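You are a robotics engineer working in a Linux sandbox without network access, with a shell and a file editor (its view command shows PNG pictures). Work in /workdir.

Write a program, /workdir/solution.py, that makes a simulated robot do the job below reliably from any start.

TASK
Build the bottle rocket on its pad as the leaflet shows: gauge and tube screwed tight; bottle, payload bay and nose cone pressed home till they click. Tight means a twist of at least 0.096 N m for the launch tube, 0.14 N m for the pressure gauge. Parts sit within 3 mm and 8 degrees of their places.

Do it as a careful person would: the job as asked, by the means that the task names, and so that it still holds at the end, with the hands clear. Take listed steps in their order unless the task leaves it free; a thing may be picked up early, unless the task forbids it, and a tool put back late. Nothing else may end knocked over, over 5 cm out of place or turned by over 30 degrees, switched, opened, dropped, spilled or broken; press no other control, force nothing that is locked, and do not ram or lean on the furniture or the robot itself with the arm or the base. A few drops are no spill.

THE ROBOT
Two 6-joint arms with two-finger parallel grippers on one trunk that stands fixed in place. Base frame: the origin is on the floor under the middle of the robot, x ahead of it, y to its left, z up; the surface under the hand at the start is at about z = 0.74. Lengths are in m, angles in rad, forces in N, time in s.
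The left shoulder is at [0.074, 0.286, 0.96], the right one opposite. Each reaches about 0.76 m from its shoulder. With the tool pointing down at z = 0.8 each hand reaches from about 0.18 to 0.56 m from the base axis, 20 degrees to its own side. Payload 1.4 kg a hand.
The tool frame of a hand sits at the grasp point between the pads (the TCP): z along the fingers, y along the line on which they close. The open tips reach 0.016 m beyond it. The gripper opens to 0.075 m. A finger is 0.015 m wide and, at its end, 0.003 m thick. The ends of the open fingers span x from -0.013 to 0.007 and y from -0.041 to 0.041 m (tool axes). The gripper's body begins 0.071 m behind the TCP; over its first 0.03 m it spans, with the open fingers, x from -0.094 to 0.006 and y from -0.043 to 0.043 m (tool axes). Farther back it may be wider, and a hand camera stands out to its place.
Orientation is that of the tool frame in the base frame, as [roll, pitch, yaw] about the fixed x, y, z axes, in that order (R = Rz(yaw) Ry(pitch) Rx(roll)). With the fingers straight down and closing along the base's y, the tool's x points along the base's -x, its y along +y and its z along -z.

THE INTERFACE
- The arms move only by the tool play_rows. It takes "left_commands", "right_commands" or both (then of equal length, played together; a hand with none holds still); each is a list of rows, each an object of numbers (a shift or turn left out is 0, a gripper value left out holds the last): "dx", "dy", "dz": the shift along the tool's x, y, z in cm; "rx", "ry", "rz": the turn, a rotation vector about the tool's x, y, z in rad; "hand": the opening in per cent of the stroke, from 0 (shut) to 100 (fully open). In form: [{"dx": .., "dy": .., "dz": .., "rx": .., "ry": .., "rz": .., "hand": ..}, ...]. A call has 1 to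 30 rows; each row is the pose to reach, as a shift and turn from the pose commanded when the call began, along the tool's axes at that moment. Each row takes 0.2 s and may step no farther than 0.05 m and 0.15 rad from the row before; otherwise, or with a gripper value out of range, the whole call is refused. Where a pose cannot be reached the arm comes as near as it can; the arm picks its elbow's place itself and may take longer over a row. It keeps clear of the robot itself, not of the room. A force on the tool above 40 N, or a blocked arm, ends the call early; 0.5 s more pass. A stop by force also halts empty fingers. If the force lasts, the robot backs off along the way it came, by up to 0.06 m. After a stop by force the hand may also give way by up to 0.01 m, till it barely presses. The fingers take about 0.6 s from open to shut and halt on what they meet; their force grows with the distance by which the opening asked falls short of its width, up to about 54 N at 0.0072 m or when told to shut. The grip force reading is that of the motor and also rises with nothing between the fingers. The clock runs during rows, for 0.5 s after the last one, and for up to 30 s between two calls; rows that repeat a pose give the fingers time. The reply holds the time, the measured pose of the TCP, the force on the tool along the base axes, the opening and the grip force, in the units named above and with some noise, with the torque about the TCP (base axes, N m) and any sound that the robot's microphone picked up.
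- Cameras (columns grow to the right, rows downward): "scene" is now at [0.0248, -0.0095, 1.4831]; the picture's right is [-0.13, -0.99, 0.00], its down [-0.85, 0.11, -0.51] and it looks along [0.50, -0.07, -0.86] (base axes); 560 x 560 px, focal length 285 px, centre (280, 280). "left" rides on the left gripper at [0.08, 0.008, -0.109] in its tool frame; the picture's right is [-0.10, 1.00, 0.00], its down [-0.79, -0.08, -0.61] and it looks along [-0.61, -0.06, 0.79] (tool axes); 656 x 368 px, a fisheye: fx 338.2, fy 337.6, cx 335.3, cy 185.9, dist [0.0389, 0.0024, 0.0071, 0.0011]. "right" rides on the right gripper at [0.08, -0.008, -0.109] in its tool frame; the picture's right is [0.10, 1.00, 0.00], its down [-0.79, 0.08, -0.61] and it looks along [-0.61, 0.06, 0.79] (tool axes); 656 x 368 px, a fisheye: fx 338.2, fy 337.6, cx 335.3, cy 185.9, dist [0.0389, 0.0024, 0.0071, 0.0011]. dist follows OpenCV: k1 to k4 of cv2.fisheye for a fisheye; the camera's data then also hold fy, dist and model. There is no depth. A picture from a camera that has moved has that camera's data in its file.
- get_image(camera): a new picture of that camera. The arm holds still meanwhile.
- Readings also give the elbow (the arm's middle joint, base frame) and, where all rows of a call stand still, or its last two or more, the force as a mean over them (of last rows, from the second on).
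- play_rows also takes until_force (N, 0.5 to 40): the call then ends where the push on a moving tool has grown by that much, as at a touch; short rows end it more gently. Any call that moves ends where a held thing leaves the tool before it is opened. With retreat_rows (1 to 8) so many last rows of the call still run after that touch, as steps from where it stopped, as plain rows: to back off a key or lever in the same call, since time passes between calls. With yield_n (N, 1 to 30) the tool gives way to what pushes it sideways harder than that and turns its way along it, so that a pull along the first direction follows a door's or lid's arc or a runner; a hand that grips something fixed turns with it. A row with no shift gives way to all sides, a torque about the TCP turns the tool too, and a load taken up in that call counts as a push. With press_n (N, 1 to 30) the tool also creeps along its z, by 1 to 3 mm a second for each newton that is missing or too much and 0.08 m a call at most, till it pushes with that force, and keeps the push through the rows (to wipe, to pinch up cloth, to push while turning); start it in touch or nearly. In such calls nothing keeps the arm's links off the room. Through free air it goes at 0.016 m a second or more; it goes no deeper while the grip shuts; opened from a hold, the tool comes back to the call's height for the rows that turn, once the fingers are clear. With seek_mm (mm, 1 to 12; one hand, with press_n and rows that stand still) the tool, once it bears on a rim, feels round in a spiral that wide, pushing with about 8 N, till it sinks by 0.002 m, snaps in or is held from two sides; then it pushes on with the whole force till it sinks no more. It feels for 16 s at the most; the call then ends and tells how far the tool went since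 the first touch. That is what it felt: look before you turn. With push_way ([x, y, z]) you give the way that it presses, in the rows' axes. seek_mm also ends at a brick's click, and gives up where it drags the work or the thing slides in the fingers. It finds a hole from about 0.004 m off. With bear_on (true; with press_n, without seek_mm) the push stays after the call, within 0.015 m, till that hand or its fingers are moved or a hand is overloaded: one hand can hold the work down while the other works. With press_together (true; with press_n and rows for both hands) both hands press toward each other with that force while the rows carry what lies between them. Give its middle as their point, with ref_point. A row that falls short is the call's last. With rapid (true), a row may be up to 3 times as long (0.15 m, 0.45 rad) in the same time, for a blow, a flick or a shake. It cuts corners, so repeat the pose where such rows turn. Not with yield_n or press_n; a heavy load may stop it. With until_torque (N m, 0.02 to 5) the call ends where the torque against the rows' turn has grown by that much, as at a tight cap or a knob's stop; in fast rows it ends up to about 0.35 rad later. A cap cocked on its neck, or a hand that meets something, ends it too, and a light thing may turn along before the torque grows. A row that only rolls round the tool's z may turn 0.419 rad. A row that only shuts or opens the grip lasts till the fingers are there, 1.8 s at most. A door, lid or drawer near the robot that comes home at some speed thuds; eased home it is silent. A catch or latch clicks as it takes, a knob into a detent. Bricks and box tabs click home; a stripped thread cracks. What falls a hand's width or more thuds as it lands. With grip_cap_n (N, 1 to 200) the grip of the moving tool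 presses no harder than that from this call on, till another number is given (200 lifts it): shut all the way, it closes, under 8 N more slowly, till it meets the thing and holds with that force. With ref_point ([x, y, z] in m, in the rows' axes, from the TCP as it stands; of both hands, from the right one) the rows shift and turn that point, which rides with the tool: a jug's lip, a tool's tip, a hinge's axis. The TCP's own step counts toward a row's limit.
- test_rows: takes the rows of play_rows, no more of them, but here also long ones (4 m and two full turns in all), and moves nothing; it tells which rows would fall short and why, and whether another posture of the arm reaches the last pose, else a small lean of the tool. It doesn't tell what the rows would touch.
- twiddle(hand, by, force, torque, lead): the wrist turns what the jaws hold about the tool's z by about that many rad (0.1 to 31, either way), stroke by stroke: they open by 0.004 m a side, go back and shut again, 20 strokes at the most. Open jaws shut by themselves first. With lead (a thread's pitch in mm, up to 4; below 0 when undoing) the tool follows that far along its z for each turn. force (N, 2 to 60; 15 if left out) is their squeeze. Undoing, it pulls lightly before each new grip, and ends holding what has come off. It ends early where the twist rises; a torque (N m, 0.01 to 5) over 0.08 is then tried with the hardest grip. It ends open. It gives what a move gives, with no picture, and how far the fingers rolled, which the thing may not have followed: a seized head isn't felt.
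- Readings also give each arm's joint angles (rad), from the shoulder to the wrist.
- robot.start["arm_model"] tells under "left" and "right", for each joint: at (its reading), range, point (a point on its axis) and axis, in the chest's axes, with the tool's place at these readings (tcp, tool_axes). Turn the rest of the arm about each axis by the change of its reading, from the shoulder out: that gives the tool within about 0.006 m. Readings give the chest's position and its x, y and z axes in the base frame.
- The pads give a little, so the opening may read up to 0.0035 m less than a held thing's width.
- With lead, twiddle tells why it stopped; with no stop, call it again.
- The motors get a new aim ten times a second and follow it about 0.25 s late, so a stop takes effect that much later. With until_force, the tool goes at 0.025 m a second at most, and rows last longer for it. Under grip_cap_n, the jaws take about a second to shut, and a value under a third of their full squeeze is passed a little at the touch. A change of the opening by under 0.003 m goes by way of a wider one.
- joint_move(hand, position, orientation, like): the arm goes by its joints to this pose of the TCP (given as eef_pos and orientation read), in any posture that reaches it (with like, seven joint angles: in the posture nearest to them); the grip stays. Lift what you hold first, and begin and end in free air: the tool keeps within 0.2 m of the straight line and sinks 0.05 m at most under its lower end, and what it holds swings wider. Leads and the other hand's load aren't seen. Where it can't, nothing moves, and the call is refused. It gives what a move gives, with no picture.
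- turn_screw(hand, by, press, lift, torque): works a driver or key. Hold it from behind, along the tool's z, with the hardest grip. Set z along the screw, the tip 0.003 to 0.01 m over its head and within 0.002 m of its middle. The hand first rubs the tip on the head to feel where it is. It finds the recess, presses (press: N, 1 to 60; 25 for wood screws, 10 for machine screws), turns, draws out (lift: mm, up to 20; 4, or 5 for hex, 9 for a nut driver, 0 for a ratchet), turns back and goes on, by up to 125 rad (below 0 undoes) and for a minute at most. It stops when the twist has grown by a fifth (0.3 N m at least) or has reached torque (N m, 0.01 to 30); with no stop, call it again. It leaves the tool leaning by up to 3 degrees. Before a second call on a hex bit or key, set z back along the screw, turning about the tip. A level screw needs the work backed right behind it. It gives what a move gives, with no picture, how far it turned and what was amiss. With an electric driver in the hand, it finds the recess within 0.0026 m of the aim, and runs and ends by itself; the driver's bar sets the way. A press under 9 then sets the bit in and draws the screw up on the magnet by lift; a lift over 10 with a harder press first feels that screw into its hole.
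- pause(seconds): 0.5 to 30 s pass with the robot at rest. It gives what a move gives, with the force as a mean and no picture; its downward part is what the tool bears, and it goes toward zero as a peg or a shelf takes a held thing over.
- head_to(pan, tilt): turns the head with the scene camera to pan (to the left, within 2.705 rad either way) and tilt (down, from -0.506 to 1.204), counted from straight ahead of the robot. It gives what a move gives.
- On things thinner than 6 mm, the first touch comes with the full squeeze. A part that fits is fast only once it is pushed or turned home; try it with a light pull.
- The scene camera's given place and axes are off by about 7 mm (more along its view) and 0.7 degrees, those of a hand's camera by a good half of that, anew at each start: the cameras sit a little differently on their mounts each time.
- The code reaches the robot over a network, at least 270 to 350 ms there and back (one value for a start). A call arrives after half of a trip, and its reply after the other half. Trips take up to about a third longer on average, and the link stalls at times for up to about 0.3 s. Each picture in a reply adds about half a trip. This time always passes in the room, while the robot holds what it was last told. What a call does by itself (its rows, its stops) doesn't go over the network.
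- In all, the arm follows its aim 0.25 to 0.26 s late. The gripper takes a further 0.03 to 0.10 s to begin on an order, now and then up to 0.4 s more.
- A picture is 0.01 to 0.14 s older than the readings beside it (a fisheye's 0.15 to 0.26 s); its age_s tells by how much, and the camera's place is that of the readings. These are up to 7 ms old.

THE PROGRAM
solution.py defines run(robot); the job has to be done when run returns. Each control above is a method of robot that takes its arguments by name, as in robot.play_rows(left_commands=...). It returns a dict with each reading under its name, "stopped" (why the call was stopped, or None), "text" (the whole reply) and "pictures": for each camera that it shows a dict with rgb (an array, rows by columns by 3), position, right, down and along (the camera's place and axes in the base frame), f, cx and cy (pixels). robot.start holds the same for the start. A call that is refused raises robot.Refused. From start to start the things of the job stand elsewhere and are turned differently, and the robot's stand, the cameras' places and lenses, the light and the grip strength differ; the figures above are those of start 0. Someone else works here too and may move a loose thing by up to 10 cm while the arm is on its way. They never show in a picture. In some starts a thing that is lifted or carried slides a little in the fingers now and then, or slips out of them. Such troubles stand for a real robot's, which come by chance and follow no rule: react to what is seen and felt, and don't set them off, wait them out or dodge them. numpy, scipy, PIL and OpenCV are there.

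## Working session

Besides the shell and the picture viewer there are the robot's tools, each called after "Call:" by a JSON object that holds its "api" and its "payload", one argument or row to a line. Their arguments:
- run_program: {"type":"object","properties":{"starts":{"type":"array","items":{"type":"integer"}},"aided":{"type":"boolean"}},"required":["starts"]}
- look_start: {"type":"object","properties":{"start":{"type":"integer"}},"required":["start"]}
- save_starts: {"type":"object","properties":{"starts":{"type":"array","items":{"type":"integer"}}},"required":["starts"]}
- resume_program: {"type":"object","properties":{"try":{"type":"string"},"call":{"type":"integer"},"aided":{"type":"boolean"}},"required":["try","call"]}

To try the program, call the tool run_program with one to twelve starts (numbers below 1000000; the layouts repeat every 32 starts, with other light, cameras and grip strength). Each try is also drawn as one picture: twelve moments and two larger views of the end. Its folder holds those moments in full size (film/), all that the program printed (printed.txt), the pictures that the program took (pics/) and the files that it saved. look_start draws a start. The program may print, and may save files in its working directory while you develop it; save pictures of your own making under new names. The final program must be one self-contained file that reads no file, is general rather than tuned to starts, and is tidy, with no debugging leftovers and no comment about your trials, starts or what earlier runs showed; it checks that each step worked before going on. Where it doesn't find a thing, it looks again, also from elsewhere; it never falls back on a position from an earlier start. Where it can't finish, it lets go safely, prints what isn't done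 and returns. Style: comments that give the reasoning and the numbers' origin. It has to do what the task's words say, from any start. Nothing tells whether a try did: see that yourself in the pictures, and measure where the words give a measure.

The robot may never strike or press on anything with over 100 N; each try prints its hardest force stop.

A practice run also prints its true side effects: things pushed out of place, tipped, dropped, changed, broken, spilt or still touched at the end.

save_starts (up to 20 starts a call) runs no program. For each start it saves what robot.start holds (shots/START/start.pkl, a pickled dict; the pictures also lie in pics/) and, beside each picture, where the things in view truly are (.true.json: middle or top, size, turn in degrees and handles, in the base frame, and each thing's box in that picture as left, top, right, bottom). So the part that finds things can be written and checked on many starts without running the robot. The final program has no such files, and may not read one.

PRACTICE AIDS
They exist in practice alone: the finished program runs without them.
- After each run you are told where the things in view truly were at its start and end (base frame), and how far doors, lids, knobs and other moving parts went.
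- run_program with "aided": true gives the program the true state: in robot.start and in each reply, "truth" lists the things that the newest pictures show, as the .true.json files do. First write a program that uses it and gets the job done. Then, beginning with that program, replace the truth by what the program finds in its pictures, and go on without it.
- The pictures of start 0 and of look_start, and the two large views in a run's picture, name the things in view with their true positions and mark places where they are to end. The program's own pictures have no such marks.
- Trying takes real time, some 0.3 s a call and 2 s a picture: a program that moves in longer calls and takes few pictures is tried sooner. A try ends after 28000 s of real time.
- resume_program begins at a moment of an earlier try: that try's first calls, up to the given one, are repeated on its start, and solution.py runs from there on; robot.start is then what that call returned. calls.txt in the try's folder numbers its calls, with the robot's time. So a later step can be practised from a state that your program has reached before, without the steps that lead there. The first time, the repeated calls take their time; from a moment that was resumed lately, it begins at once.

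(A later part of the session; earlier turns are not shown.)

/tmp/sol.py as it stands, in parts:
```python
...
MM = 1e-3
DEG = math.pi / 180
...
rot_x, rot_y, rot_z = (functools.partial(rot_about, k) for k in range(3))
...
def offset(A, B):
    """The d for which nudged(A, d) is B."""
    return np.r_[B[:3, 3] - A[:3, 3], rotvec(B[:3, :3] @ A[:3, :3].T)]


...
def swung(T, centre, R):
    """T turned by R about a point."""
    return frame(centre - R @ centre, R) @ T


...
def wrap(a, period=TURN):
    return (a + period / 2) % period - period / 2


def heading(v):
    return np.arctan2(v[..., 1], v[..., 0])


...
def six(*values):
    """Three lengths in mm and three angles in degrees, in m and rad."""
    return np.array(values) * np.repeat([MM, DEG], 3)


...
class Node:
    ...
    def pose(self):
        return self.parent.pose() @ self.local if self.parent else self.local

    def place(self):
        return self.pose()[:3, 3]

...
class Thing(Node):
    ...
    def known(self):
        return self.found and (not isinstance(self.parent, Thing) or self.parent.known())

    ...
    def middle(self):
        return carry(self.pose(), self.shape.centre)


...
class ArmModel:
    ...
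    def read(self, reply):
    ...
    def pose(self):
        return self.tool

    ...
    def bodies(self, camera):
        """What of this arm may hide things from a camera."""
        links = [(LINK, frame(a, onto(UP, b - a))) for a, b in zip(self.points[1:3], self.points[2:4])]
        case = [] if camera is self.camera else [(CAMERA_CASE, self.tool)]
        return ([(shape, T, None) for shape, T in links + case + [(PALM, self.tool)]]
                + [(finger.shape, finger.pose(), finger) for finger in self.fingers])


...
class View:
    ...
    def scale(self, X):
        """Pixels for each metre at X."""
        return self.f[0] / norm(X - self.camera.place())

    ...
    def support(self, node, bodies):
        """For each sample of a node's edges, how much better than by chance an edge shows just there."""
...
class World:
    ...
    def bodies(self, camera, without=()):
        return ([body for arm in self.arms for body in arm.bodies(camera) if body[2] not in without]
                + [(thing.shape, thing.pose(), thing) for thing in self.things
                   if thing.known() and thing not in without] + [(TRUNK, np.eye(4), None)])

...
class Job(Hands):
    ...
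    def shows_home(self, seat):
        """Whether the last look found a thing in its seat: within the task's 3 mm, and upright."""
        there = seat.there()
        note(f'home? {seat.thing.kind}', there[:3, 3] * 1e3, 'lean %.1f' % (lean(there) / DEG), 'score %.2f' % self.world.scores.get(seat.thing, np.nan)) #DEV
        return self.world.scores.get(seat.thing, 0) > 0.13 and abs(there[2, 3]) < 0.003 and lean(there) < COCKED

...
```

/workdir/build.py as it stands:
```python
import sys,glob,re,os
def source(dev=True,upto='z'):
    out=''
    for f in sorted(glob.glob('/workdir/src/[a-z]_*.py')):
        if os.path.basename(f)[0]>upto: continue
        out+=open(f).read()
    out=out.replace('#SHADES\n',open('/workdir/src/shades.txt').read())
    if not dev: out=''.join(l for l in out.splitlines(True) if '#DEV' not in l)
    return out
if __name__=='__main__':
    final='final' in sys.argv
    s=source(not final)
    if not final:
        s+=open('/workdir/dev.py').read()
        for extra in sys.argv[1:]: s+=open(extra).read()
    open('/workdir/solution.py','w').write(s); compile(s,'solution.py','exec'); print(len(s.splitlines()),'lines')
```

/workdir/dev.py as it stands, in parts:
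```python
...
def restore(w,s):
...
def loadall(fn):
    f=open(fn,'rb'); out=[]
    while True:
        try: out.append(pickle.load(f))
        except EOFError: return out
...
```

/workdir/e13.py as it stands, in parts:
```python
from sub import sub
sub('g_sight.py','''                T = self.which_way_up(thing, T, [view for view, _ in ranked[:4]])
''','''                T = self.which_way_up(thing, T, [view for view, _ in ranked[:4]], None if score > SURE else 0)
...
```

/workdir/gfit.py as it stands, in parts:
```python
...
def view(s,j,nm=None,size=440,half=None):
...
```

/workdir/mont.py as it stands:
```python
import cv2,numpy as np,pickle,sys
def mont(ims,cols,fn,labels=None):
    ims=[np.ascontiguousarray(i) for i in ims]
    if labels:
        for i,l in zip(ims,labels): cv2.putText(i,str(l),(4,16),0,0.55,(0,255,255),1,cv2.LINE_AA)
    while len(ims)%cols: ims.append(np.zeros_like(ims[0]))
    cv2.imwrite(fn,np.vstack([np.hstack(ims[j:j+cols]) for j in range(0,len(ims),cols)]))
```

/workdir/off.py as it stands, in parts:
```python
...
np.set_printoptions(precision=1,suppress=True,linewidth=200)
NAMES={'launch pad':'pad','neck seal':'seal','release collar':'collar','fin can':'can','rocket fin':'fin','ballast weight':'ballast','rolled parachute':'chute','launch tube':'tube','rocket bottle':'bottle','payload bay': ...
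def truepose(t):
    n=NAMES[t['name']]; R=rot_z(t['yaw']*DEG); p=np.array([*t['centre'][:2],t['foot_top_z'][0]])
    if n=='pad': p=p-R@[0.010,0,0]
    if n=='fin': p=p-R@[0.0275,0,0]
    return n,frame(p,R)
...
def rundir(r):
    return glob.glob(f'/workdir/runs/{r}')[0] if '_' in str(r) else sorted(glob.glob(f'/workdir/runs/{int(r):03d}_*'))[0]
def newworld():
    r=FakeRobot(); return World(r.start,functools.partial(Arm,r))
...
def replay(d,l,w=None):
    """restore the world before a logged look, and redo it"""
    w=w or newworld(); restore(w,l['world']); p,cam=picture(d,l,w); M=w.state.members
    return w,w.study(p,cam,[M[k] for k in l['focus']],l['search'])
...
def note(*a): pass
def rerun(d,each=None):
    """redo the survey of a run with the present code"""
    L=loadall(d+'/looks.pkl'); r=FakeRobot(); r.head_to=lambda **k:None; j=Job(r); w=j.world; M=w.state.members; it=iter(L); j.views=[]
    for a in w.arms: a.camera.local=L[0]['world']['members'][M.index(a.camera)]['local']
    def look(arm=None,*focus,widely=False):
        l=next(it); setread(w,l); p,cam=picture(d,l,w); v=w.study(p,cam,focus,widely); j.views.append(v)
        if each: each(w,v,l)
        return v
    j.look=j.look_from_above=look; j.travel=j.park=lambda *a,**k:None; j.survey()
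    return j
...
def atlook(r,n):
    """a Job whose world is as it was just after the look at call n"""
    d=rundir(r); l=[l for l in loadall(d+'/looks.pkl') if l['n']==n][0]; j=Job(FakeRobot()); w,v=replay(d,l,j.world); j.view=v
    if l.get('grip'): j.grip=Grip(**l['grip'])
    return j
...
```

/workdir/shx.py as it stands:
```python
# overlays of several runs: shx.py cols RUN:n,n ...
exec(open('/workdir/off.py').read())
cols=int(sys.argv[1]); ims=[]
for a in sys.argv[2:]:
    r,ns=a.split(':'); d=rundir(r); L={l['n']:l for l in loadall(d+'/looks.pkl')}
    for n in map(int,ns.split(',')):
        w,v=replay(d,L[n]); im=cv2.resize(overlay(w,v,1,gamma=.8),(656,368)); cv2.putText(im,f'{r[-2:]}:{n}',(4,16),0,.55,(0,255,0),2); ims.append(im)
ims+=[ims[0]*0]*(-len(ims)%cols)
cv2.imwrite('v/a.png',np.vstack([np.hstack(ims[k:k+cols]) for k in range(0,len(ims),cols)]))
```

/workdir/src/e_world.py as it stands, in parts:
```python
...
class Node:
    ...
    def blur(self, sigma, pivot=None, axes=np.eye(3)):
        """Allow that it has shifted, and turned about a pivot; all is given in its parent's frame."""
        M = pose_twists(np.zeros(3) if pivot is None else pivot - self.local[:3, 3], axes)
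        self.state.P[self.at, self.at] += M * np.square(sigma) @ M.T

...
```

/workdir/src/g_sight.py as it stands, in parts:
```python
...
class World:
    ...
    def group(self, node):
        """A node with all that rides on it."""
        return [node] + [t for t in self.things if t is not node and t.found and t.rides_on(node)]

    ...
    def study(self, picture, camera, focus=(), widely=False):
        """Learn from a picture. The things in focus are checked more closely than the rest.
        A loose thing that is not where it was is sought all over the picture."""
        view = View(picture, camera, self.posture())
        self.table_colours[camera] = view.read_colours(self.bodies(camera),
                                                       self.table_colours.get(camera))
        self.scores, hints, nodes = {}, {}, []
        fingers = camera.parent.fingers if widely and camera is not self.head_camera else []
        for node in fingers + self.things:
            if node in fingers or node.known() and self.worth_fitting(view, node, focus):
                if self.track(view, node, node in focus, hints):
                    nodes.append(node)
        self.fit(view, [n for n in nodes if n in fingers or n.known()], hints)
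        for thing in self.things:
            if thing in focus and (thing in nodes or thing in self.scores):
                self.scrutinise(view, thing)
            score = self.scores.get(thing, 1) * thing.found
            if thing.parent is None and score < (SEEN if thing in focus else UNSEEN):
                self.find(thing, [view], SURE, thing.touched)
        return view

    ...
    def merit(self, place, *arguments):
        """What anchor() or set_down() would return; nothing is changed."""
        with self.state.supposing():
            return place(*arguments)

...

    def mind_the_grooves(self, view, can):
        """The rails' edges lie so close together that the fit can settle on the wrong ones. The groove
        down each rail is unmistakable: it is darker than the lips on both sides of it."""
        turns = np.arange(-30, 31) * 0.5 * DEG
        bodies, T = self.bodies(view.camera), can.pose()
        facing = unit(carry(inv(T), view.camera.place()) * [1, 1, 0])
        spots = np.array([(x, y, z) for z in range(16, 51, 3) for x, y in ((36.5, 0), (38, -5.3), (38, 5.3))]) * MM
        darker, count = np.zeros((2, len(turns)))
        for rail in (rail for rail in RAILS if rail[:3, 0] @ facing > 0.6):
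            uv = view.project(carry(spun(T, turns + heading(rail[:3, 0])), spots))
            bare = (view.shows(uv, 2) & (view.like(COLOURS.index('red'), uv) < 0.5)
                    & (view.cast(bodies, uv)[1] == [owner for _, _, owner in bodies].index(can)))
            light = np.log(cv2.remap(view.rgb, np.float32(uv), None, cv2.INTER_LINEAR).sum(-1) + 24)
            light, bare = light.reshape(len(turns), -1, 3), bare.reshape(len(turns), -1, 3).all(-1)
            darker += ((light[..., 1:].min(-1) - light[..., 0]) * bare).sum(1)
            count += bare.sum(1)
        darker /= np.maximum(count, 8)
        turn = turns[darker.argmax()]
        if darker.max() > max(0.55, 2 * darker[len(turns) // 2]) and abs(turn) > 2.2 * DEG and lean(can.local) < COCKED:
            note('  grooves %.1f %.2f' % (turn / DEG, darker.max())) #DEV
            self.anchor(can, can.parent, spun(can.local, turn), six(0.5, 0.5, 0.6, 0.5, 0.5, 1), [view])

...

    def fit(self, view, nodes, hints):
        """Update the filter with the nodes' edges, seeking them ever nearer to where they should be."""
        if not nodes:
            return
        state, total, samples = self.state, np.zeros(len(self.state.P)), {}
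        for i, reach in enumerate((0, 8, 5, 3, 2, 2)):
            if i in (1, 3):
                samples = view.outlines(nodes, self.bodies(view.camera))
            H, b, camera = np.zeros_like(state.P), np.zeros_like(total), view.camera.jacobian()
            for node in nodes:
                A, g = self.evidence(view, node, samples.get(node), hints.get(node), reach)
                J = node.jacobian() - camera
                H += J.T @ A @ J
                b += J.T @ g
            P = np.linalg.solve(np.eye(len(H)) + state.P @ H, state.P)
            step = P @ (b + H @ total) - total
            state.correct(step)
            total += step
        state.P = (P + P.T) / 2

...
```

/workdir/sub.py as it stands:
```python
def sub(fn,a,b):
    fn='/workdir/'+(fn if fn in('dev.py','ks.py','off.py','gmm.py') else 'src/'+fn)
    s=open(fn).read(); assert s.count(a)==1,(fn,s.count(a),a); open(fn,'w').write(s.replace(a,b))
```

```bash
cd /workdir && export OMP_NUM_THREADS=1 OPENBLAS_NUM_THREADS=1 && cat > pd.py <<'E'
# pad's edge support and score at each look: pd.py RUN lo hi
exec(open('/workdir/off.py').read())
d=rundir(sys.argv[1]); lo,hi=map(int,sys.argv[2:4]); stride=int(sys.argv[4]) if len(sys.argv)>4 else 1
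for l in [l for l in loadall(d+'/looks.pkl') if lo<=l['n']<=hi][::stride]:
    w,v=replay(d,l); pad=w.parts['pad']
    if not pad.known(): continue
    s=v.support(pad,w.bodies(v.camera)); t=[t for t in l['truth'] or [] if t['name']=='launch pad']
    e=''
    if t: T=truepose(t[0])[1]; e=f"{(pad.place()-T[:3,3])[:2]*1e3} {wrap(heading(pad.pose()[:3,0])-heading(T[:3,0]))/DEG:.0f}"
    tb=w.parts['tube']; st=v.support(tb,w.bodies(v.camera)) if tb.known() else np.zeros(1)
    print(l['n'],'scene' if v.camera is w.head_camera else v.camera.parent.name[0],[w.state.members[k].kind for k in l['focus']],'score %.2f'%w.scores.get(pad,np.nan),'edges',len(s),'%.2f'%s.mean(),'tube',len(st),'%.2f'%st.mean(),e,'scale %.0f'%v.scale(pad.middle()))
E
python3 pd.py 057_start137 408 556; python3 shx.py 2 057_start137:490,534,541,542
```

```text
408 r ['seal', 'tube'] score nan edges 93 0.51 tube 135 0.60 [3.2 7.2] 1 scale 1413
412 r ['seal', 'tube'] score nan edges 105 0.57 tube 150 0.35 [3.2 7.2] 1 scale 1454
413 l ['seal', 'tube'] score nan edges 132 0.51 tube 105 0.56 [3.2 7.1] 1 scale 1067
416 r ['seal', 'tube'] score nan edges 118 0.52 tube 113 0.48 [3.2 7.1] 1 scale 1472
417 l ['seal', 'tube'] score nan edges 129 0.57 tube 91 0.54 [3.2 7.1] 1 scale 1065
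431 l ['seal'] score nan edges 130 0.55 tube 91 0.46 [3.2 7.1] 1 scale 1065
432 r ['seal'] score nan edges 132 0.60 tube 148 0.45 [3.2 7.1] 1 scale 1350
434 l ['seal'] score 0.76 edges 271 0.30 tube 101 0.22 [3.3 7. ] 1 scale 1616
435 r ['seal'] score nan edges 132 0.57 tube 148 0.47 [3.3 7. ] 1 scale 1350
437 l ['seal'] score 0.77 edges 272 0.33 tube 100 0.27 [3.3 7. ] 1 scale 1613
438 r ['seal'] score 0.83 edges 167 0.38 tube 150 0.39 [3.3 6.9] 1 scale 1368
441 l ['seal'] score nan edges 97 0.64 tube 106 0.31 [3.2 6.8] 1 scale 1470
447 l ['seal'] score nan edges 113 0.63 tube 142 0.23 [3.2 6.8] 1 scale 1816
453 l ['seal'] score nan edges 133 0.17 tube 139 0.17 [8.3 3.5] 3 scale 1672
457 l ['seal'] score nan edges 61 -0.05 tube 124 0.09 [11.3  2.3] 4 scale 1469
462 l ['seal'] score 0.77 edges 241 0.01 tube 124 -0.00 [11.3  2.3] 4 scale 1466
464 l ['seal'] score 0.77 edges 241 0.00 tube 123 -0.01 [11.3  2.3] 4 scale 1467
465 r ['seal'] score 0.75 edges 311 0.03 tube 126 -0.04 [11.3  2.3] 4 scale 1413
468 l ['seal'] score nan edges 81 0.07 tube 104 0.04 [11.3  2.3] 4 scale 1528
476 l ['seal'] score nan edges 109 0.18 tube 142 0.09 [11.3  2.3] 4 scale 1904
481 l ['seal'] score nan edges 152 0.04 tube 112 0.07 [17.4 -1.1] 6 scale 1721
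485 l ['seal'] score nan edges 1 0.00 tube 104 -0.01 [17.4 -1.1] 6 scale 1710
490 l ['seal'] score 0.80 edges 234 -0.02 tube 132 0.01 [17.4 -1.1] 6 scale 1464
492 l ['seal'] score 0.86 edges 234 -0.02 tube 133 -0.00 [17.4 -1.1] 6 scale 1465
493 r ['seal'] score 0.62 edges 291 -0.03 tube 120 -0.05 [17.4 -1.1] 6 scale 1452
496 scene [] score 0.87 edges 83 0.13 tube 16 -0.04 [17.3 -1.1] 6 scale 236
498 r [] score 0.81 edges 324 -0.00 tube 96 -0.04 [17.3 -1.1] 6 scale 823
501 l [] score 0.91 edges 290 -0.02 tube 87 -0.01 [17.3 -1.1] 6 scale 840
503 l [] score 0.87 edges 232 -0.03 tube 71 0.00 [17.3 -1.1] 6 scale 708
506 r [] score 0.82 edges 281 -0.00 tube 68 -0.02 [17.3 -1.2] 6 scale 691
509 l [] score nan edges 134 0.08 tube 1 0.00 [17.3 -1.1] 6 scale 590
511 l [] score 0.85 edges 230 -0.01 tube 60 -0.02 [17.3 -1.2] 6 scale 656
514 r ['seal'] score nan edges 106 -0.09 tube 161 -0.06 [17.3 -1.1] 6 scale 2539
516 l ['seal'] score 0.78 edges 194 -0.07 tube 112 -0.06 [17.3 -1.1] 6 scale 1560
517 r ['seal'] score nan edges 108 -0.09 tube 162 -0.07 [17.3 -1.1] 6 scale 2542
520 l ['collar'] score 0.80 edges 284 -0.01 tube 87 -0.01 [17.3 -1.1] 6 scale 1099
527 l ['collar'] score 0.82 edges 209 0.10 tube 43 -0.01 [17.3 -1.1] 6 scale 1226
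532 l ['collar'] score 0.80 edges 282 0.05 tube 63 0.01 [17.3 -1.1] 6 scale 1174
534 l ['collar', 'tube'] score nan edges 89 -0.02 tube 44 0.24 [17.3 -1.1] 6 scale 1266
541 l ['collar', 'tube'] score nan edges 135 0.02 tube 29 0.24 [17.3 -1.1] 6 scale 1548
542 r ['collar', 'tube'] score 0.76 edges 182 0.02 tube 30 -0.07 [17.3 -1.1] 6 scale 1121
547 l ['collar', 'tube'] score nan edges 132 -0.01 tube 34 -0.05 [17.3 -1.1] 6 scale 1573
548 r ['collar', 'tube'] score 0.73 edges 182 0.01 tube 29 -0.07 [17.3 -1.1] 6 scale 1121
551 l ['collar'] score nan edges 92 -0.02 tube 47 0.19 [17.3 -1.1] 6 scale 1348
552 r ['collar'] score 0.69 edges 182 -0.00 tube 73 -0.06 [17.3 -1.1] 6 scale 1121
555 l ['collar', 'tube'] score nan edges 100 0.03 tube 51 0.24 [17.3 -1.1] 6 scale 1253
```

View /workdir/v/a.png

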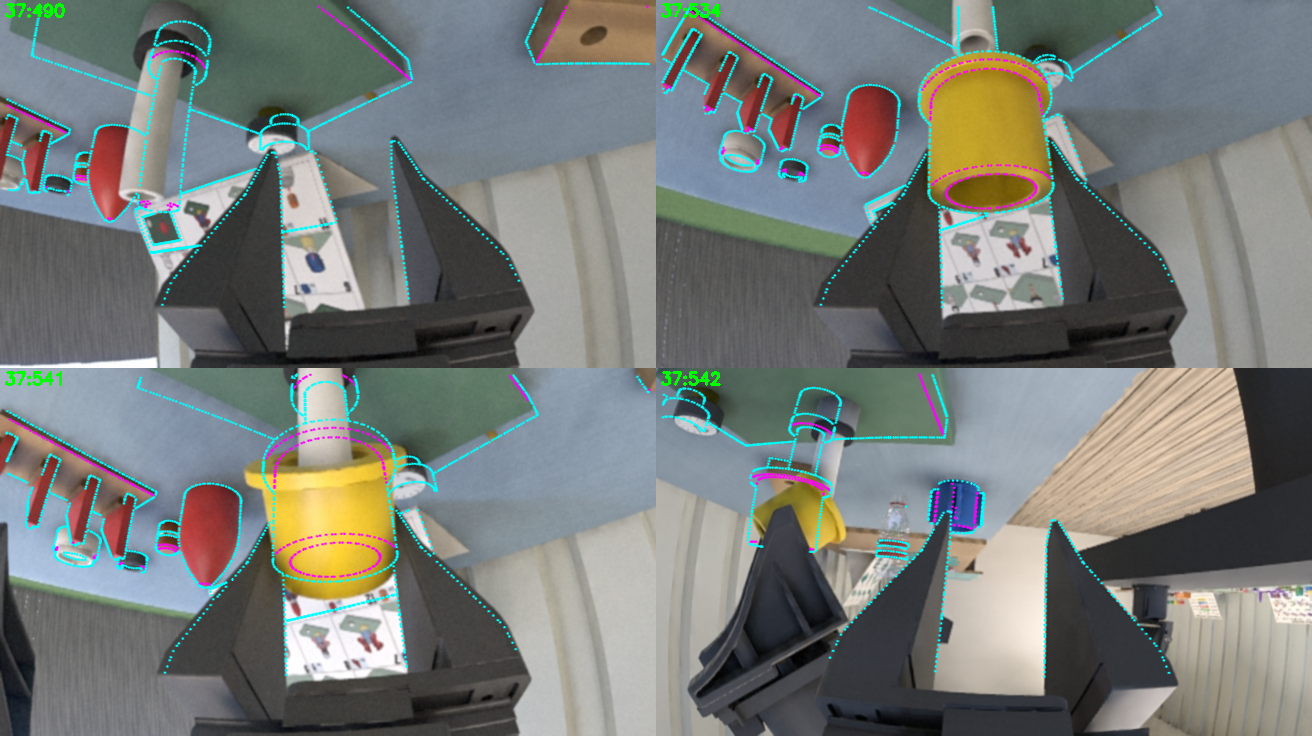

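```bash
cd /workdir && export OMP_NUM_THREADS=1 OPENBLAS_NUM_THREADS=1 && sed -n 236,257p src/f_view.py; grep -n "def blur" -A12 src/e_world.py; grep -n "def supposing" -A16 src/e_world.py; python3 - <<'E'
from sub import sub
sub('g_sight.py','''        for thing in self.things:
            if thing in focus and (thing in nodes or thing in self.scores):''','''        if self.parts['pad'].found:
            self.mind_the_pad(view, self.parts['pad'])
        for thing in self.things:
            if thing in focus and (thing in nodes or thing in self.scores):''')
sub('g_sight.py','''    def mind_the_grooves(self''','''    def mind_the_pad(self, view, pad):
        """The pad is light, and may be dragged by a centimetre or two. Its colour hardly tells of that,
        as most of it still covers the same place; its edges do."""

        def support():
            return view.support(pad, self.bodies(view.camera))

        def refit():
            pad.blur(six(15, 15, 0, 0, 0, 7))
            self.fit(view, self.group(pad), {}, 0.025 * view.scale(pad.middle()) * 0.6 ** np.arange(3))
            return support().mean()

        before = support()
        if len(before) > 50 and before.mean() < 0.12:
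            self.pad_note = before.mean(), self.merit(refit) #DEV
            if self.merit(refit) > max(before.mean(), 0.05) + 0.2:
                note('  pad refit %.2f %.2f' % self.pad_note) #DEV
                refit()

    def mind_the_grooves(self''')
sub('g_sight.py','''    def fit(self, view, nodes, hints):
        """Update the filter with the nodes' edges, seeking them ever nearer to where they should be."""''','''    def fit(self, view, nodes, hints, coarse=()):
        """Update the filter with the nodes' edges, seeking them ever fewer pixels from where they should be."""''')
sub('g_sight.py','''        for i, reach in enumerate((0, 8, 5, 3, 2, 2)):
            if i in (1, 3):''','''        for reach in (0, *(round(pixels) for pixels in coarse if pixels > 8), 8, 5, 3, 2, 2):
            if reach >= 8 or reach == 3:''')
E
sed -i "s/'scale %.0f'%v.scale(pad.middle()))/'scale %.0f'%v.scale(pad.middle()),np.round(getattr(w,'pad_note',[]),2).tolist())/" pd.py; python3 pd.py 057_start137 447 556
```

```text
        aside = normal[:, None, ::-1] * [1, -1]
        rgb = sum(cv2.remap(self.rgb, np.float32(line + k * aside), None, cv2.INTER_LINEAR,
                            borderMode=cv2.BORDER_REPLICATE) for k in (-1, 0, 1)) / 3
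        lead = self.like(colours[:, :1], line) - self.like(colours[:, 1:], line)

        def at(values, pixels):
            """The values that many pixels on from each place within reach."""
            start = round((4 + pixels) * n)
            return values[:, start:start + len(s) - 8 * n]

        d = pitch
        before, here, after = (norm(at(rgb, k + d) - at(rgb, k - d)) / (2 * d * self.brightness)
                               for k in (-d, 0, d))
        change = sum(at(lead, -k) - at(lead, k) for k in (1, 2, 3)) / 3
        s = s[4 * n:-4 * n]
        contrast = colours[:, :1] != colours[:, 1:]
        quality = here / (here + 0.04) * np.where(contrast, np.clip(0.35 + 0.5 * change, 0.05, 1), 0.6)
        quality *= (here > before) & (here >= after) & (here > 0.015)
        best = np.arange(len(uv)), (quality * np.exp(-(s / reach) ** 2)).argmax(1)
        before, here, after = before[best], here[best], after[best]
        peak = np.clip(0.5 * (before - after) / (before - 2 * here + after - 1e-9), -0.5, 0.5)
        return s[best[1]] + pitch * peak, quality[best]
60:    def blur(self, sigma, pivot=None, axes=np.eye(3)):
61-        """Allow that it has shifted, and turned about a pivot; all is given in its parent's frame."""
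62-        M = pose_twists(np.zeros(3) if pivot is None else pivot - self.local[:3, 3], axes)
63-        self.state.P[self.at, self.at] += M * np.square(sigma) @ M.T
64-
65-    def put(self, parent, local, sigma, pivot=None):
66-        """Forget where it was."""
67-        self.parent, self.local = parent, local
68-        self.state.P[self.at] = self.state.P[:, self.at] = 0
69-        self.blur(sigma, pivot)
70-
71-
72-class Thing(Node):
26:    def supposing(self):
27-        """What is changed or learnt in here is forgotten afterwards."""
28-        P, saved = self.P.copy(), [dict(vars(member)) for member in self.members]
29-        yield
30-        self.P = P
31-        for member, fields in zip(self.members, saved):
32-            vars(member).update(fields)
33-
34-
35-class Node:
36-    """A frame that rides on a parent (None: the room). Its place there is being estimated."""
37-
38-    def __init__(self, state, parent=None, local=np.eye(4), sigma=np.zeros(6)):
39-        self.state, self.parent, self.local = state, parent, local
40-        self.at = state.enrol(self, sigma)
41-
42-    def pose(self):
447 l ['seal'] score nan edges 113 0.63 tube 142 0.23 [3.2 6.8] 1 scale 1816 []
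453 l ['seal'] score nan edges 133 0.17 tube 139 0.17 [8.3 3.5] 3 scale 1672 []
457 l ['seal'] score nan edges 52 0.63 tube 129 0.26 [2.6 6.2] 1 scale 1513 [-0.05, 0.63]
462 l ['seal'] score 0.77 edges 228 0.38 tube 135 0.40 [4.  5.6] 1 scale 1501 [0.01, 0.38]
464 l ['seal'] score 0.77 edges 227 0.43 tube 134 0.43 [3.8 5.5] 1 scale 1502 [0.0, 0.43]
465 r ['seal'] score 0.75 edges 297 0.32 tube 128 0.37 [5.5 6.6] 1 scale 1411 [0.03, 0.32]
468 l ['seal'] score nan edges 75 0.58 tube 102 0.21 [3.5 5.5] 1 scale 1580 [0.07, 0.58]
476 l ['seal'] score nan edges 109 0.18 tube 142 0.09 [11.3  2.3] 4 scale 1904 []
481 l ['seal'] score nan edges 128 0.40 tube 124 0.29 [6.3 4.1] 1 scale 1821 [0.04, 0.4]
485 l ['seal'] score nan edges 1 0.00 tube 104 -0.01 [17.4 -1.1] 6 scale 1710 []
490 l ['seal'] score 0.80 edges 208 0.36 tube 158 0.49 [3.8 4.6] 1 scale 1528 [-0.02, 0.36]
492 l ['seal'] score 0.86 edges 208 0.34 tube 157 0.51 [3.6 4.7] 1 scale 1529 [-0.02, 0.34]
493 r ['seal'] score 0.62 edges 291 -0.03 tube 120 -0.05 [17.4 -1.1] 6 scale 1452 [-0.03, 0.18]
496 scene [] score 0.87 edges 83 0.13 tube 16 -0.04 [17.3 -1.1] 6 scale 236 []
498 r [] score 0.81 edges 324 0.36 tube 93 0.55 [3.6 5.5] 1 scale 827 [-0.0, 0.36]
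501 l [] score 0.91 edges 257 0.46 tube 99 0.57 [4.3 6.4] 1 scale 858 [-0.02, 0.46]
503 l [] score 0.87 edges 242 0.34 tube 76 0.62 [4.1 5.1] 1 scale 723 [-0.03, 0.34]
506 r [] score 0.82 edges 288 0.33 tube 71 0.63 [3.9 5.7] 1 scale 696 [-0.0, 0.33]
509 l [] score nan edges 152 0.41 tube 1 0.00 [6.1 4.5] 1 scale 601 [0.08, 0.41]
511 l [] score 0.85 edges 207 0.38 tube 64 0.55 [4.2 5. ] 1 scale 669 [-0.01, 0.38]
514 r ['seal'] score nan edges 106 -0.09 tube 161 -0.06 [17.3 -1.1] 6 scale 2539 [-0.09, -0.05]
516 l ['seal'] score 0.78 edges 201 0.35 tube 118 0.33 [3.6 3. ] 1 scale 1596 [-0.07, 0.35]
517 r ['seal'] score nan edges 108 -0.09 tube 162 -0.07 [17.3 -1.1] 6 scale 2542 [-0.09, -0.03]
520 l ['collar'] score 0.80 edges 300 0.28 tube 90 0.30 [4.2 5.1] 1 scale 1143 [-0.01, 0.28]
527 l ['collar'] score 0.82 edges 209 0.10 tube 43 -0.01 [17.3 -1.1] 6 scale 1226 [0.1, 0.2]
532 l ['collar'] score 0.80 edges 278 0.26 tube 48 0.39 [6.1 3.7] 1 scale 1215 [0.05, 0.26]
534 l ['collar', 'tube'] score nan edges 70 0.50 tube 70 0.50 [2.9 6.2] 1 scale 1306 [-0.02, 0.5]
541 l ['collar', 'tube'] score nan edges 105 0.47 tube 128 0.35 [3.  5.9] 1 scale 1619 [0.02, 0.47]
542 r ['collar', 'tube'] score 0.76 edges 202 0.34 tube 35 0.64 [3.8 5.8] 1 scale 1121 [0.02, 0.34]
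547 l ['collar', 'tube'] score nan edges 104 0.50 tube 134 0.34 [3.6 6.8] 1 scale 1648 [-0.01, 0.5]
548 r ['collar', 'tube'] score 0.73 edges 203 0.40 tube 59 0.37 [4.1 5.9] 1 scale 1120 [0.01, 0.4]
551 l ['collar'] score nan edges 72 0.58 tube 52 0.67 [3.2 6.4] 1 scale 1398 [-0.02, 0.58]
552 r ['collar'] score 0.69 edges 202 0.44 tube 74 0.52 [4.5 6.2] 1 scale 1120 [-0.0, 0.44]
555 l ['collar', 'tube'] score nan edges 81 0.53 tube 78 0.54 [3.2 6.3] 1 scale 1291 [0.03, 0.53]
```

```bash
cd /workdir && export OMP_NUM_THREADS=1 OPENBLAS_NUM_THREADS=1 && sed -i 's/if len(before) > 50 and before.mean() < 0.12:/if len(before) > 50 and before.mean() < 0.2:/' src/g_sight.py && cat > pd2.py <<'E'
exec(open('/workdir/off.py').read())
for r in sys.argv[1:]:
    d=rundir(r); n=trig=0; out=[]; t0=time.process_time()
    for l in loadall(d+'/looks.pkl')[::4]:
        w=newworld(); restore(w,l['world']); pad=w.parts['pad']; P0=pad.pose()
        w,v=replay(d,l,w); n+=1
        if hasattr(w,'pad_note'):
            trig+=1; a,b=w.pad_note
            if b>max(a,.05)+.2: out.append(f"{l['n']}: {a:.2f}->{b:.2f} {offset(P0,pad.pose())[[0,1,5]]/[MM,MM,DEG]}")
    print(r,n,trig,out,'%.0fs'%(time.process_time()-t0),flush=True)
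E
(python3 pd2.py 057_start128 057_start129 057_start131 057_start132 057_start133 > /tmp/a.txt &  sleep 3; python3 pd2.py 057_start134 057_start136 057_start148 057_start155 057_start156 > /tmp/b.txt; wait); cat /tmp/a.txt /tmp/b.txt
```

```text
057_start128 51 2 ['673: 0.03->0.40 [-1.2  1.  -0. ]', '706: 0.11->0.34 [ 1.5  0.5 -0.7]'] 19s
057_start129 62 0 [] 20s
057_start131 53 0 [] 18s
057_start132 57 1 [] 19s
057_start133 53 0 [] 19s
057_start134 46 1 [] 16s
057_start136 51 1 [] 20s
057_start148 57 6 ['480: 0.08->0.30 [ 1.3  1.7 -0.4]', '830: -0.02->0.38 [-2.6 -0.7  0. ]'] 26s
057_start155 47 1 [] 16s
057_start156 62 8 ['21: 0.09->0.32 [ 5.6  1.3 -2. ]', '347: 0.16->0.55 [-3.2 -6.2 -2.2]', '367: 0.20->0.54 [-2.6 -5.6 -1.9]', '451: -0.03->0.47 [18.8 -4.7  0.1]'] 24s
```

```bash
cd /workdir && export OMP_NUM_THREADS=1 OPENBLAS_NUM_THREADS=1 && python3 pd.py 057_start128 660 715; python3 pd.py 057_start148 470 490;  python3 pd.py 057_start148 820 840; python3 pd.py 057_start156 15 26; python3 pd.py 057_start156 335 375; python3 pd.py 057_start156 435 470
```

```text
662 r ['bay'] score nan edges 69 0.43 tube 1 0.00 [-4.6  3.4] 0 scale 1598 [0.13, 0.43]
666 r ['bay'] score nan edges 54 0.35 tube 1 0.00 [-5.7  3.1] 1 scale 1805 [0.01, 0.35]
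673 r ['bay'] score nan edges 59 0.40 tube 1 0.00 [-5.   3.4] 0 scale 1683 [0.03, 0.4]
675 r ['bay', 'bottle'] score nan edges 39 0.44 tube 1 0.00 [-3.8  2.4] 0 scale 1080 []
679 r ['bay', 'bottle'] score nan edges 38 0.38 tube 1 0.00 [-3.8  2.4] 0 scale 1102 []
680 l ['bay', 'bottle'] score nan edges 1 0.00 tube 1 0.00 [-3.8  2.4] 0 scale 903 []
683 r ['bay', 'bottle'] score nan edges 36 0.37 tube 1 0.00 [-3.8  2.4] 0 scale 1119 []
684 l ['bay', 'bottle'] score nan edges 1 0.00 tube 1 0.00 [-3.8  2.4] 0 scale 903 []
702 l ['bay'] score nan edges 1 0.00 tube 1 0.00 [-3.8  2.4] 0 scale 903 []
703 r ['bay'] score 0.67 edges 43 0.53 tube 1 0.00 [-3.8  2.4] 0 scale 1045 []
706 l ['ballast'] score nan edges 61 0.34 tube 1 0.00 [-2.3  2.9] -0 scale 1705 [0.11, 0.34]
712 l ['ballast'] score nan edges 66 0.27 tube 1 0.00 [-3.8  2.3] 0 scale 1796 []
474 r ['fin'] score nan edges 79 0.18 tube 1 0.00 [-2.9  4. ] 1 scale 1272 [0.18, 0.24]
480 r ['fin'] score nan edges 135 0.30 tube 1 0.00 [-1.6  5.7] 1 scale 1180 [0.08, 0.3]
482 r ['fin', 'can'] score 0.88 edges 188 0.49 tube 42 0.46 [-2.9  4. ] 1 scale 1088 []
486 r ['fin', 'can'] score 0.88 edges 184 0.51 tube 46 0.41 [-3.  4.] 1 scale 1129 []
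487 l ['fin', 'can'] score 0.79 edges 49 0.57 tube 76 0.46 [-3.   4.1] 1 scale 1294 []
490 r ['fin', 'can'] score 0.87 edges 183 0.49 tube 45 0.44 [-3.   4.1] 1 scale 1144 []
828 r ['bay'] score nan edges 1 0.00 tube 1 0.00 [ 1.8 59.6] -179 scale 1764 []
830 r ['bay'] score nan edges 89 0.38 tube 1 0.00 [-0.7 58.9] -179 scale 1088 [-0.02, 0.38]
835 r ['bay'] score nan edges 1 0.00 tube 1 0.00 [ 1.8 59.5] -179 scale 1156 []
16 l [] score 0.92 edges 192 0.39 tube 18 0.54 [-15.9  -6.3] 1 scale 721 []
19 r [] score 0.78 edges 174 0.13 tube 1 0.00 [-15.3  -7.2] 1 scale 603 [0.13, 0.15]
21 r [] score 0.79 edges 171 0.32 tube 1 0.00 [-9.8 -5.9] -1 scale 628 [0.09, 0.32]
23 r [] score 0.93 edges 150 0.24 tube 53 -0.05 [-15.2  -3.4] 1 scale 1005 []
25 r [] score nan edges 88 0.32 tube 39 -0.02 [-15.2  -3.5] 1 scale 813 []
336 l ['seal'] score 0.95 edges 165 0.50 tube 108 0.48 [-15.1  -2. ] 1 scale 1238 []
338 l ['seal', 'tube'] score 0.90 edges 220 0.58 tube 29 0.28 [-15.1  -1.9] 1 scale 1263 []
342 l ['seal', 'tube'] score 0.91 edges 219 0.50 tube 38 0.21 [-15.1  -1.9] 1 scale 1290 []
343 r ['seal', 'tube'] score nan edges 91 0.53 tube 73 0.41 [-18.3  -8.7] -1 scale 813 [0.15, 0.53]
346 l ['seal', 'tube'] score 0.91 edges 219 0.57 tube 35 0.28 [-15.   -1.9] 1 scale 1329 []
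347 r ['seal', 'tube'] score nan edges 89 0.55 tube 64 0.35 [-18.1  -8. ] -1 scale 811 [0.16, 0.55]
363 l ['seal'] score 0.90 edges 229 0.53 tube 53 0.31 [-15.   -1.8] 1 scale 1207 []
364 r ['seal'] score nan edges 98 0.54 tube 63 0.33 [-17.5  -7.6] -1 scale 810 [0.18, 0.54]
366 l ['seal'] score 0.77 edges 242 0.37 tube 121 0.37 [-15.   -1.8] 1 scale 1384 []
367 r ['seal'] score nan edges 97 0.54 tube 65 0.33 [-17.6  -7.4] -1 scale 809 [0.2, 0.54]
369 l ['seal'] score 0.84 edges 242 0.38 tube 119 0.43 [-15.   -1.8] 1 scale 1384 []
370 r ['seal'] score 0.68 edges 199 0.32 tube 134 0.27 [-15.   -1.8] 1 scale 1488 []
373 l ['seal'] score 0.88 edges 252 0.52 tube 30 0.21 [-14.9  -1.8] 1 scale 1195 []
439 r ['seal'] score 0.85 edges 191 0.46 tube 109 0.25 [-15.1  -1.9] 1 scale 1250 []
443 l ['seal'] score 0.68 edges 143 0.30 tube 109 0.22 [-15.1  -1.9] 1 scale 1539 []
444 r ['seal'] score 0.87 edges 208 0.45 tube 86 0.14 [-15.1  -1.9] 1 scale 1111 []
447 l ['seal'] score 0.68 edges 143 0.24 tube 110 0.27 [-15.1  -1.9] 1 scale 1538 []
448 r ['seal'] score 0.82 edges 180 0.51 tube 157 0.40 [-15.1  -1.9] 1 scale 1398 []
451 l ['seal'] score 0.65 edges 102 0.47 tube 1 0.00 [ 3.7 -6.6] 1 scale 1578 [-0.03, 0.47]
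458 l ['seal'] score nan edges 82 0.55 tube 1 0.00 [-5.6 -6.4] 1 scale 1769 [-0.06, 0.55]
460 l ['seal'] score 0.89 edges 143 0.58 tube 137 0.23 [-15.  -2.] 1 scale 1432 []
462 l ['seal'] score 0.88 edges 143 0.50 tube 136 0.24 [-15.  -2.] 1 scale 1432 []
463 r ['seal'] score 0.53 edges 173 0.62 tube 135 0.30 [-15.1  -2. ] 1 scale 1651 []
466 r ['seal'] score 0.86 edges 216 0.36 tube 87 0.35 [-15.1  -2. ] 1 scale 1209 []
```

```bash
cd /workdir && export OMP_NUM_THREADS=1 OPENBLAS_NUM_THREADS=1 && python3 - <<'E'
from sub import sub
sub('g_sight.py','if len(before) > 50 and before.mean() < 0.2:','if len(before) > 130 and before.mean() < 0.1:    # that many samples take in more than one side')
sub('g_sight.py','''        if self.parts['pad'].found:
            self.mind''','''        if self.parts['pad'].found and not widely:
            self.mind''')
E
cat > t.py <<'E'
exec(open('/workdir/off.py').read())
for r,ns,k in (('057_start137',(532,534,541,542,547,548,551,552,555),'collar'),):
  for n in ns:
    j=atlook(r,n); w=j.world; t=w.parts[k]; s=j.view.support(t,w.bodies(j.view.camera))
    m=[w.merit(w.anchor,t,t.parent,swung(t.local,np.zeros(3),rot_y(a*DEG)),six(4, 0.4, 4, 0.7, 5, 0.7),[j.view]) for a in (0,-12,12,-24,24,-38,38,-52,52)]
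    print(n,len(s),round(s.mean(),2),round(s.sum()),np.round(m))
E
python3 t.py; awk '/=== seal/{f=1} /=== collar/{f=0} f' runs/057_start156/log.txt | grep -vE "helper" | cut -c1-130 | sed -n '5,200p' | grep -E "TROUBLE|home|gap|>>|leg|aligned|to 7[0-9]|to 6[0-9]" | head -70
```

```text
532 396 0.35 138 [144.  56.  72.  24.  22.   9.  19.   2.  12.]
534 395 0.31 121 [124.  53.  65.  26.  18.   8.  16.   5.  19.]
541 359 0.0 0 [ 5. 14.  1. 20. 16. 14. 29. 10. 64.]
542 186 0.19 35 [70. 12. 69.  3. 13.  3.  5. -0.  6.]
547 355 0.01 2 [ 6.  4.  4.  4.  8.  2. 15.  6. 47.]
548 149 -0.0 0 [ 1. -0.  4. -3.  5.  0. 11.  0. 67.]
551 396 0.0 1 [ 6. 20. 10. 20. 11. 14. 29.  8. 69.]
552 111 -0.02 -3 [ 0.  0. 11.  0.  5.  0. 17.  0. 49.]
555 390 0.01 4 [18. 20. 10. 15. 10. 13. 49.  5. 66.]
[297] gap 31.3
[299] leg 2.6 left tilt 40 goal
[304] aligned seal aside [0. 0. 0.]
[312] TROUBLE the seal is no longer between the fingers
[312] home? seal [0. 0. 0.] lean 0.0 score nan
[315] home? seal [0. 0. 0.] lean 0.0 score -0.36
[318] home? seal [ 0.1 -0.5 -7.6] lean 0.4 score 0.29
[318] home? seal [-0.1  0.7 73.4] lean 19.8 score 0.56
[318] leg 3.2 left tilt 20 goal
[334] gap 32.5
[336] leg 2.9 left tilt 18 goal
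[341] aligned seal aside [0. 0. 0.]
[351]   to 78.5 h 79.6 off [-0.5 -0.9] [-0.2 -0.2 -0.1] F [ 2.7 -7.   0.1] 
[352]   to 76.5 h 77.6 off [-0.2 -0. ] [-0.1 -0.3  0.1] F [ 0.8 -4.4  1.5] 
[353]   to 74.5 h 76.4 off [-0.  -0.5] [-0.1 -0.3  0. ] F [ 0.6 -2.3  1.8] 
[354]   to 72.5 h 76.4 off [ 0.2 -0.1] [-0.1 -0.3  0. ] F [ 0.  -0.7  1.8] 
[355]   to 70.5 h 75.6 off [0.3 0.3] [-0.1 -0.3  0.1] F [-0.2  1.1  1.2] 
[356]   to 68.5 h 75.1 off [0.7 0.3] [-0.1 -0.3  0. ] F [-0.3  0.8  1.8] 
[357]   to 66.5 h 73.9 off [ 0.3 -0.3] [-0.2 -0.4 -0. ] F [ 0.4 -0.6  3.1] 
[364] home? seal [ 0.  -1.2  4.6] lean 0.3 score -0.60
[367] home? seal [ 0.  -1.3  4.7] lean 0.3 score -0.59
[370] home? seal [ 0.  -1.3  4.6] lean 0.3 score -0.61
[370] TROUBLE the seal does not sit in its place
[370] home? seal [ 0.5  3.1 71.6] lean 18.4 score 0.56
[370] leg 3.6 left tilt 20 goal
[384] gap 32.2
[385]   >> stopped in row 4 (left hand): the held thing left the tool; the commanded pose is now the measured one
[385] TROUBLE the left arm was stopped: stopped in row 4 (left hand): the held thing left the tool; the commanded pose is now the 
[388] leg 3.1 left tilt 23 goal
[395] aligned seal aside [0. 0. 0.]
[405]   to 78.5 h 79.6 off [-0.5 -1. ] [ 0.   0.1 -0.2] F [0.7 0.3 0.9] 
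[406]   to 76.5 h 78.0 off [ 0.1 -0.7] [-0.3  0.  -0.2] F [ 1.5 -3.2  0.3] 
[407]   to 74.5 h 77.1 off [ 0.1 -0.2] [-0.  -0.5  0. ] F [-0.2  1.2  0.1] 
[408]   to 72.5 h 76.8 off [ 0.3 -0.7] [-0.  -0.6  0.1] F [ 0.5 -1.5  1.4] 
[409]   to 70.5 h 76.8 off [ 0.8 -0.5] [ 0.  -0.7  0.1] F [ 1.1 -4.2  1.4] 
[410]   to 68.5 h 76.3 off [ 0.9 -0.4] [ 0.1 -1.   0.1] F [-0.6  0.2  2.5] 
[411]   to 66.5 h 74.3 off [ 1.4 -0.3] [ 0.4 -1.2  0.1] F [-1.  -0.3  2.2] 
[417] home? seal [ 0.  -0.  -7.3] lean 0.2 score 0.31
[420] home? seal [ 0.   0.  -7.6] lean 0.4 score 0.24
[423] home? seal [ 0.  -0.  -7.7] lean 0.3 score 0.09
[423] TROUBLE the seal does not sit in its place
[423] home? seal [ 0.6  1.1 73.1] lean 21.5 score 0.63
[423] leg 3.4 right tilt 20 goal
[435] gap 32.8
[436]   >> stopped in row 4 (right hand): the held thing left the tool; the commanded pose is now the measured one
[436] TROUBLE the right arm was stopped: stopped in row 4 (right hand): the held thing left the tool; the commanded pose is now th
[441] home? seal [0. 0. 0.] lean 0.0 score nan
[444] home? seal [0. 0. 0.] lean 0.0 score -0.21
[448] home? seal [0. 0. 0.] lean 0.0 score -0.19
[448] leg 6.7 left tilt 60 goal
[458] TROUBLE the seal is not where it was
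[458] home? seal [0. 0. 0.] lean 0.0 score nan
[460] home? seal [0. 0. 0.] lean 0.0 score -0.18
[463] home? seal [ 0.   0.4 -7.3] lean 0.2 score 0.04
[463] home? seal [ 0.6  0.3 74.4] lean 31.2 score 0.45
[463] leg 3.6 right tilt 20 goal
[475] gap 32.1
[476]   >> stopped in row 4 (right hand): the held thing left the tool; the commanded pose is now the measured one
[476] TROUBLE the right arm was stopped: stopped in row 4 (right hand): the held thing left the tool; the commanded pose is now th
[479] leg 3.9 right tilt 22 goal
[486] aligned seal aside [0. 0. 0.]
[496]   to 78.5 h 81.6 off [0.7 0.8] [ 0.  -0.1 -0.1] F [-0.9  0.6  1. ] 
[497]   to 76.5 h 79.3 off [0.2 0. ] [ 0.1 -0.2 -0.1] F [ 0.1 -0.5  0. ] 
[498]   to 74.5 h 77.6 off [0.1 0.5] [ 0.1 -0.2 -0.2] F [0.  0.4 0.9] 
[499]   to 72.5 h 77.3 off [0.3 0.5] [ 0.2 -0.2 -0.2] F [1.4 0.3 1.1] 
[500]   to 70.5 h 76.4 off [0.7 0.1] [ 0.3 -0.2 -0.2] F [-0.1 -0.9  1.4] 
[501]   to 68.5 h 73.6 off [0.1 0.6] [ 0.4  0.2 -0.2] F [-1.9 -0.5 -0.1] 
[502]   to 61.9 h 70.7 off [0.2 1.1] [ 0.7  0.1 -0.2] F [0.1 0.  1.8] 
[509] home? seal [ 0.5 -0.4  2.6] lean 0.5 score nan
[512] home? seal [ 0.5 -0.4 -0.4] lean 0.6 score 0.71
```

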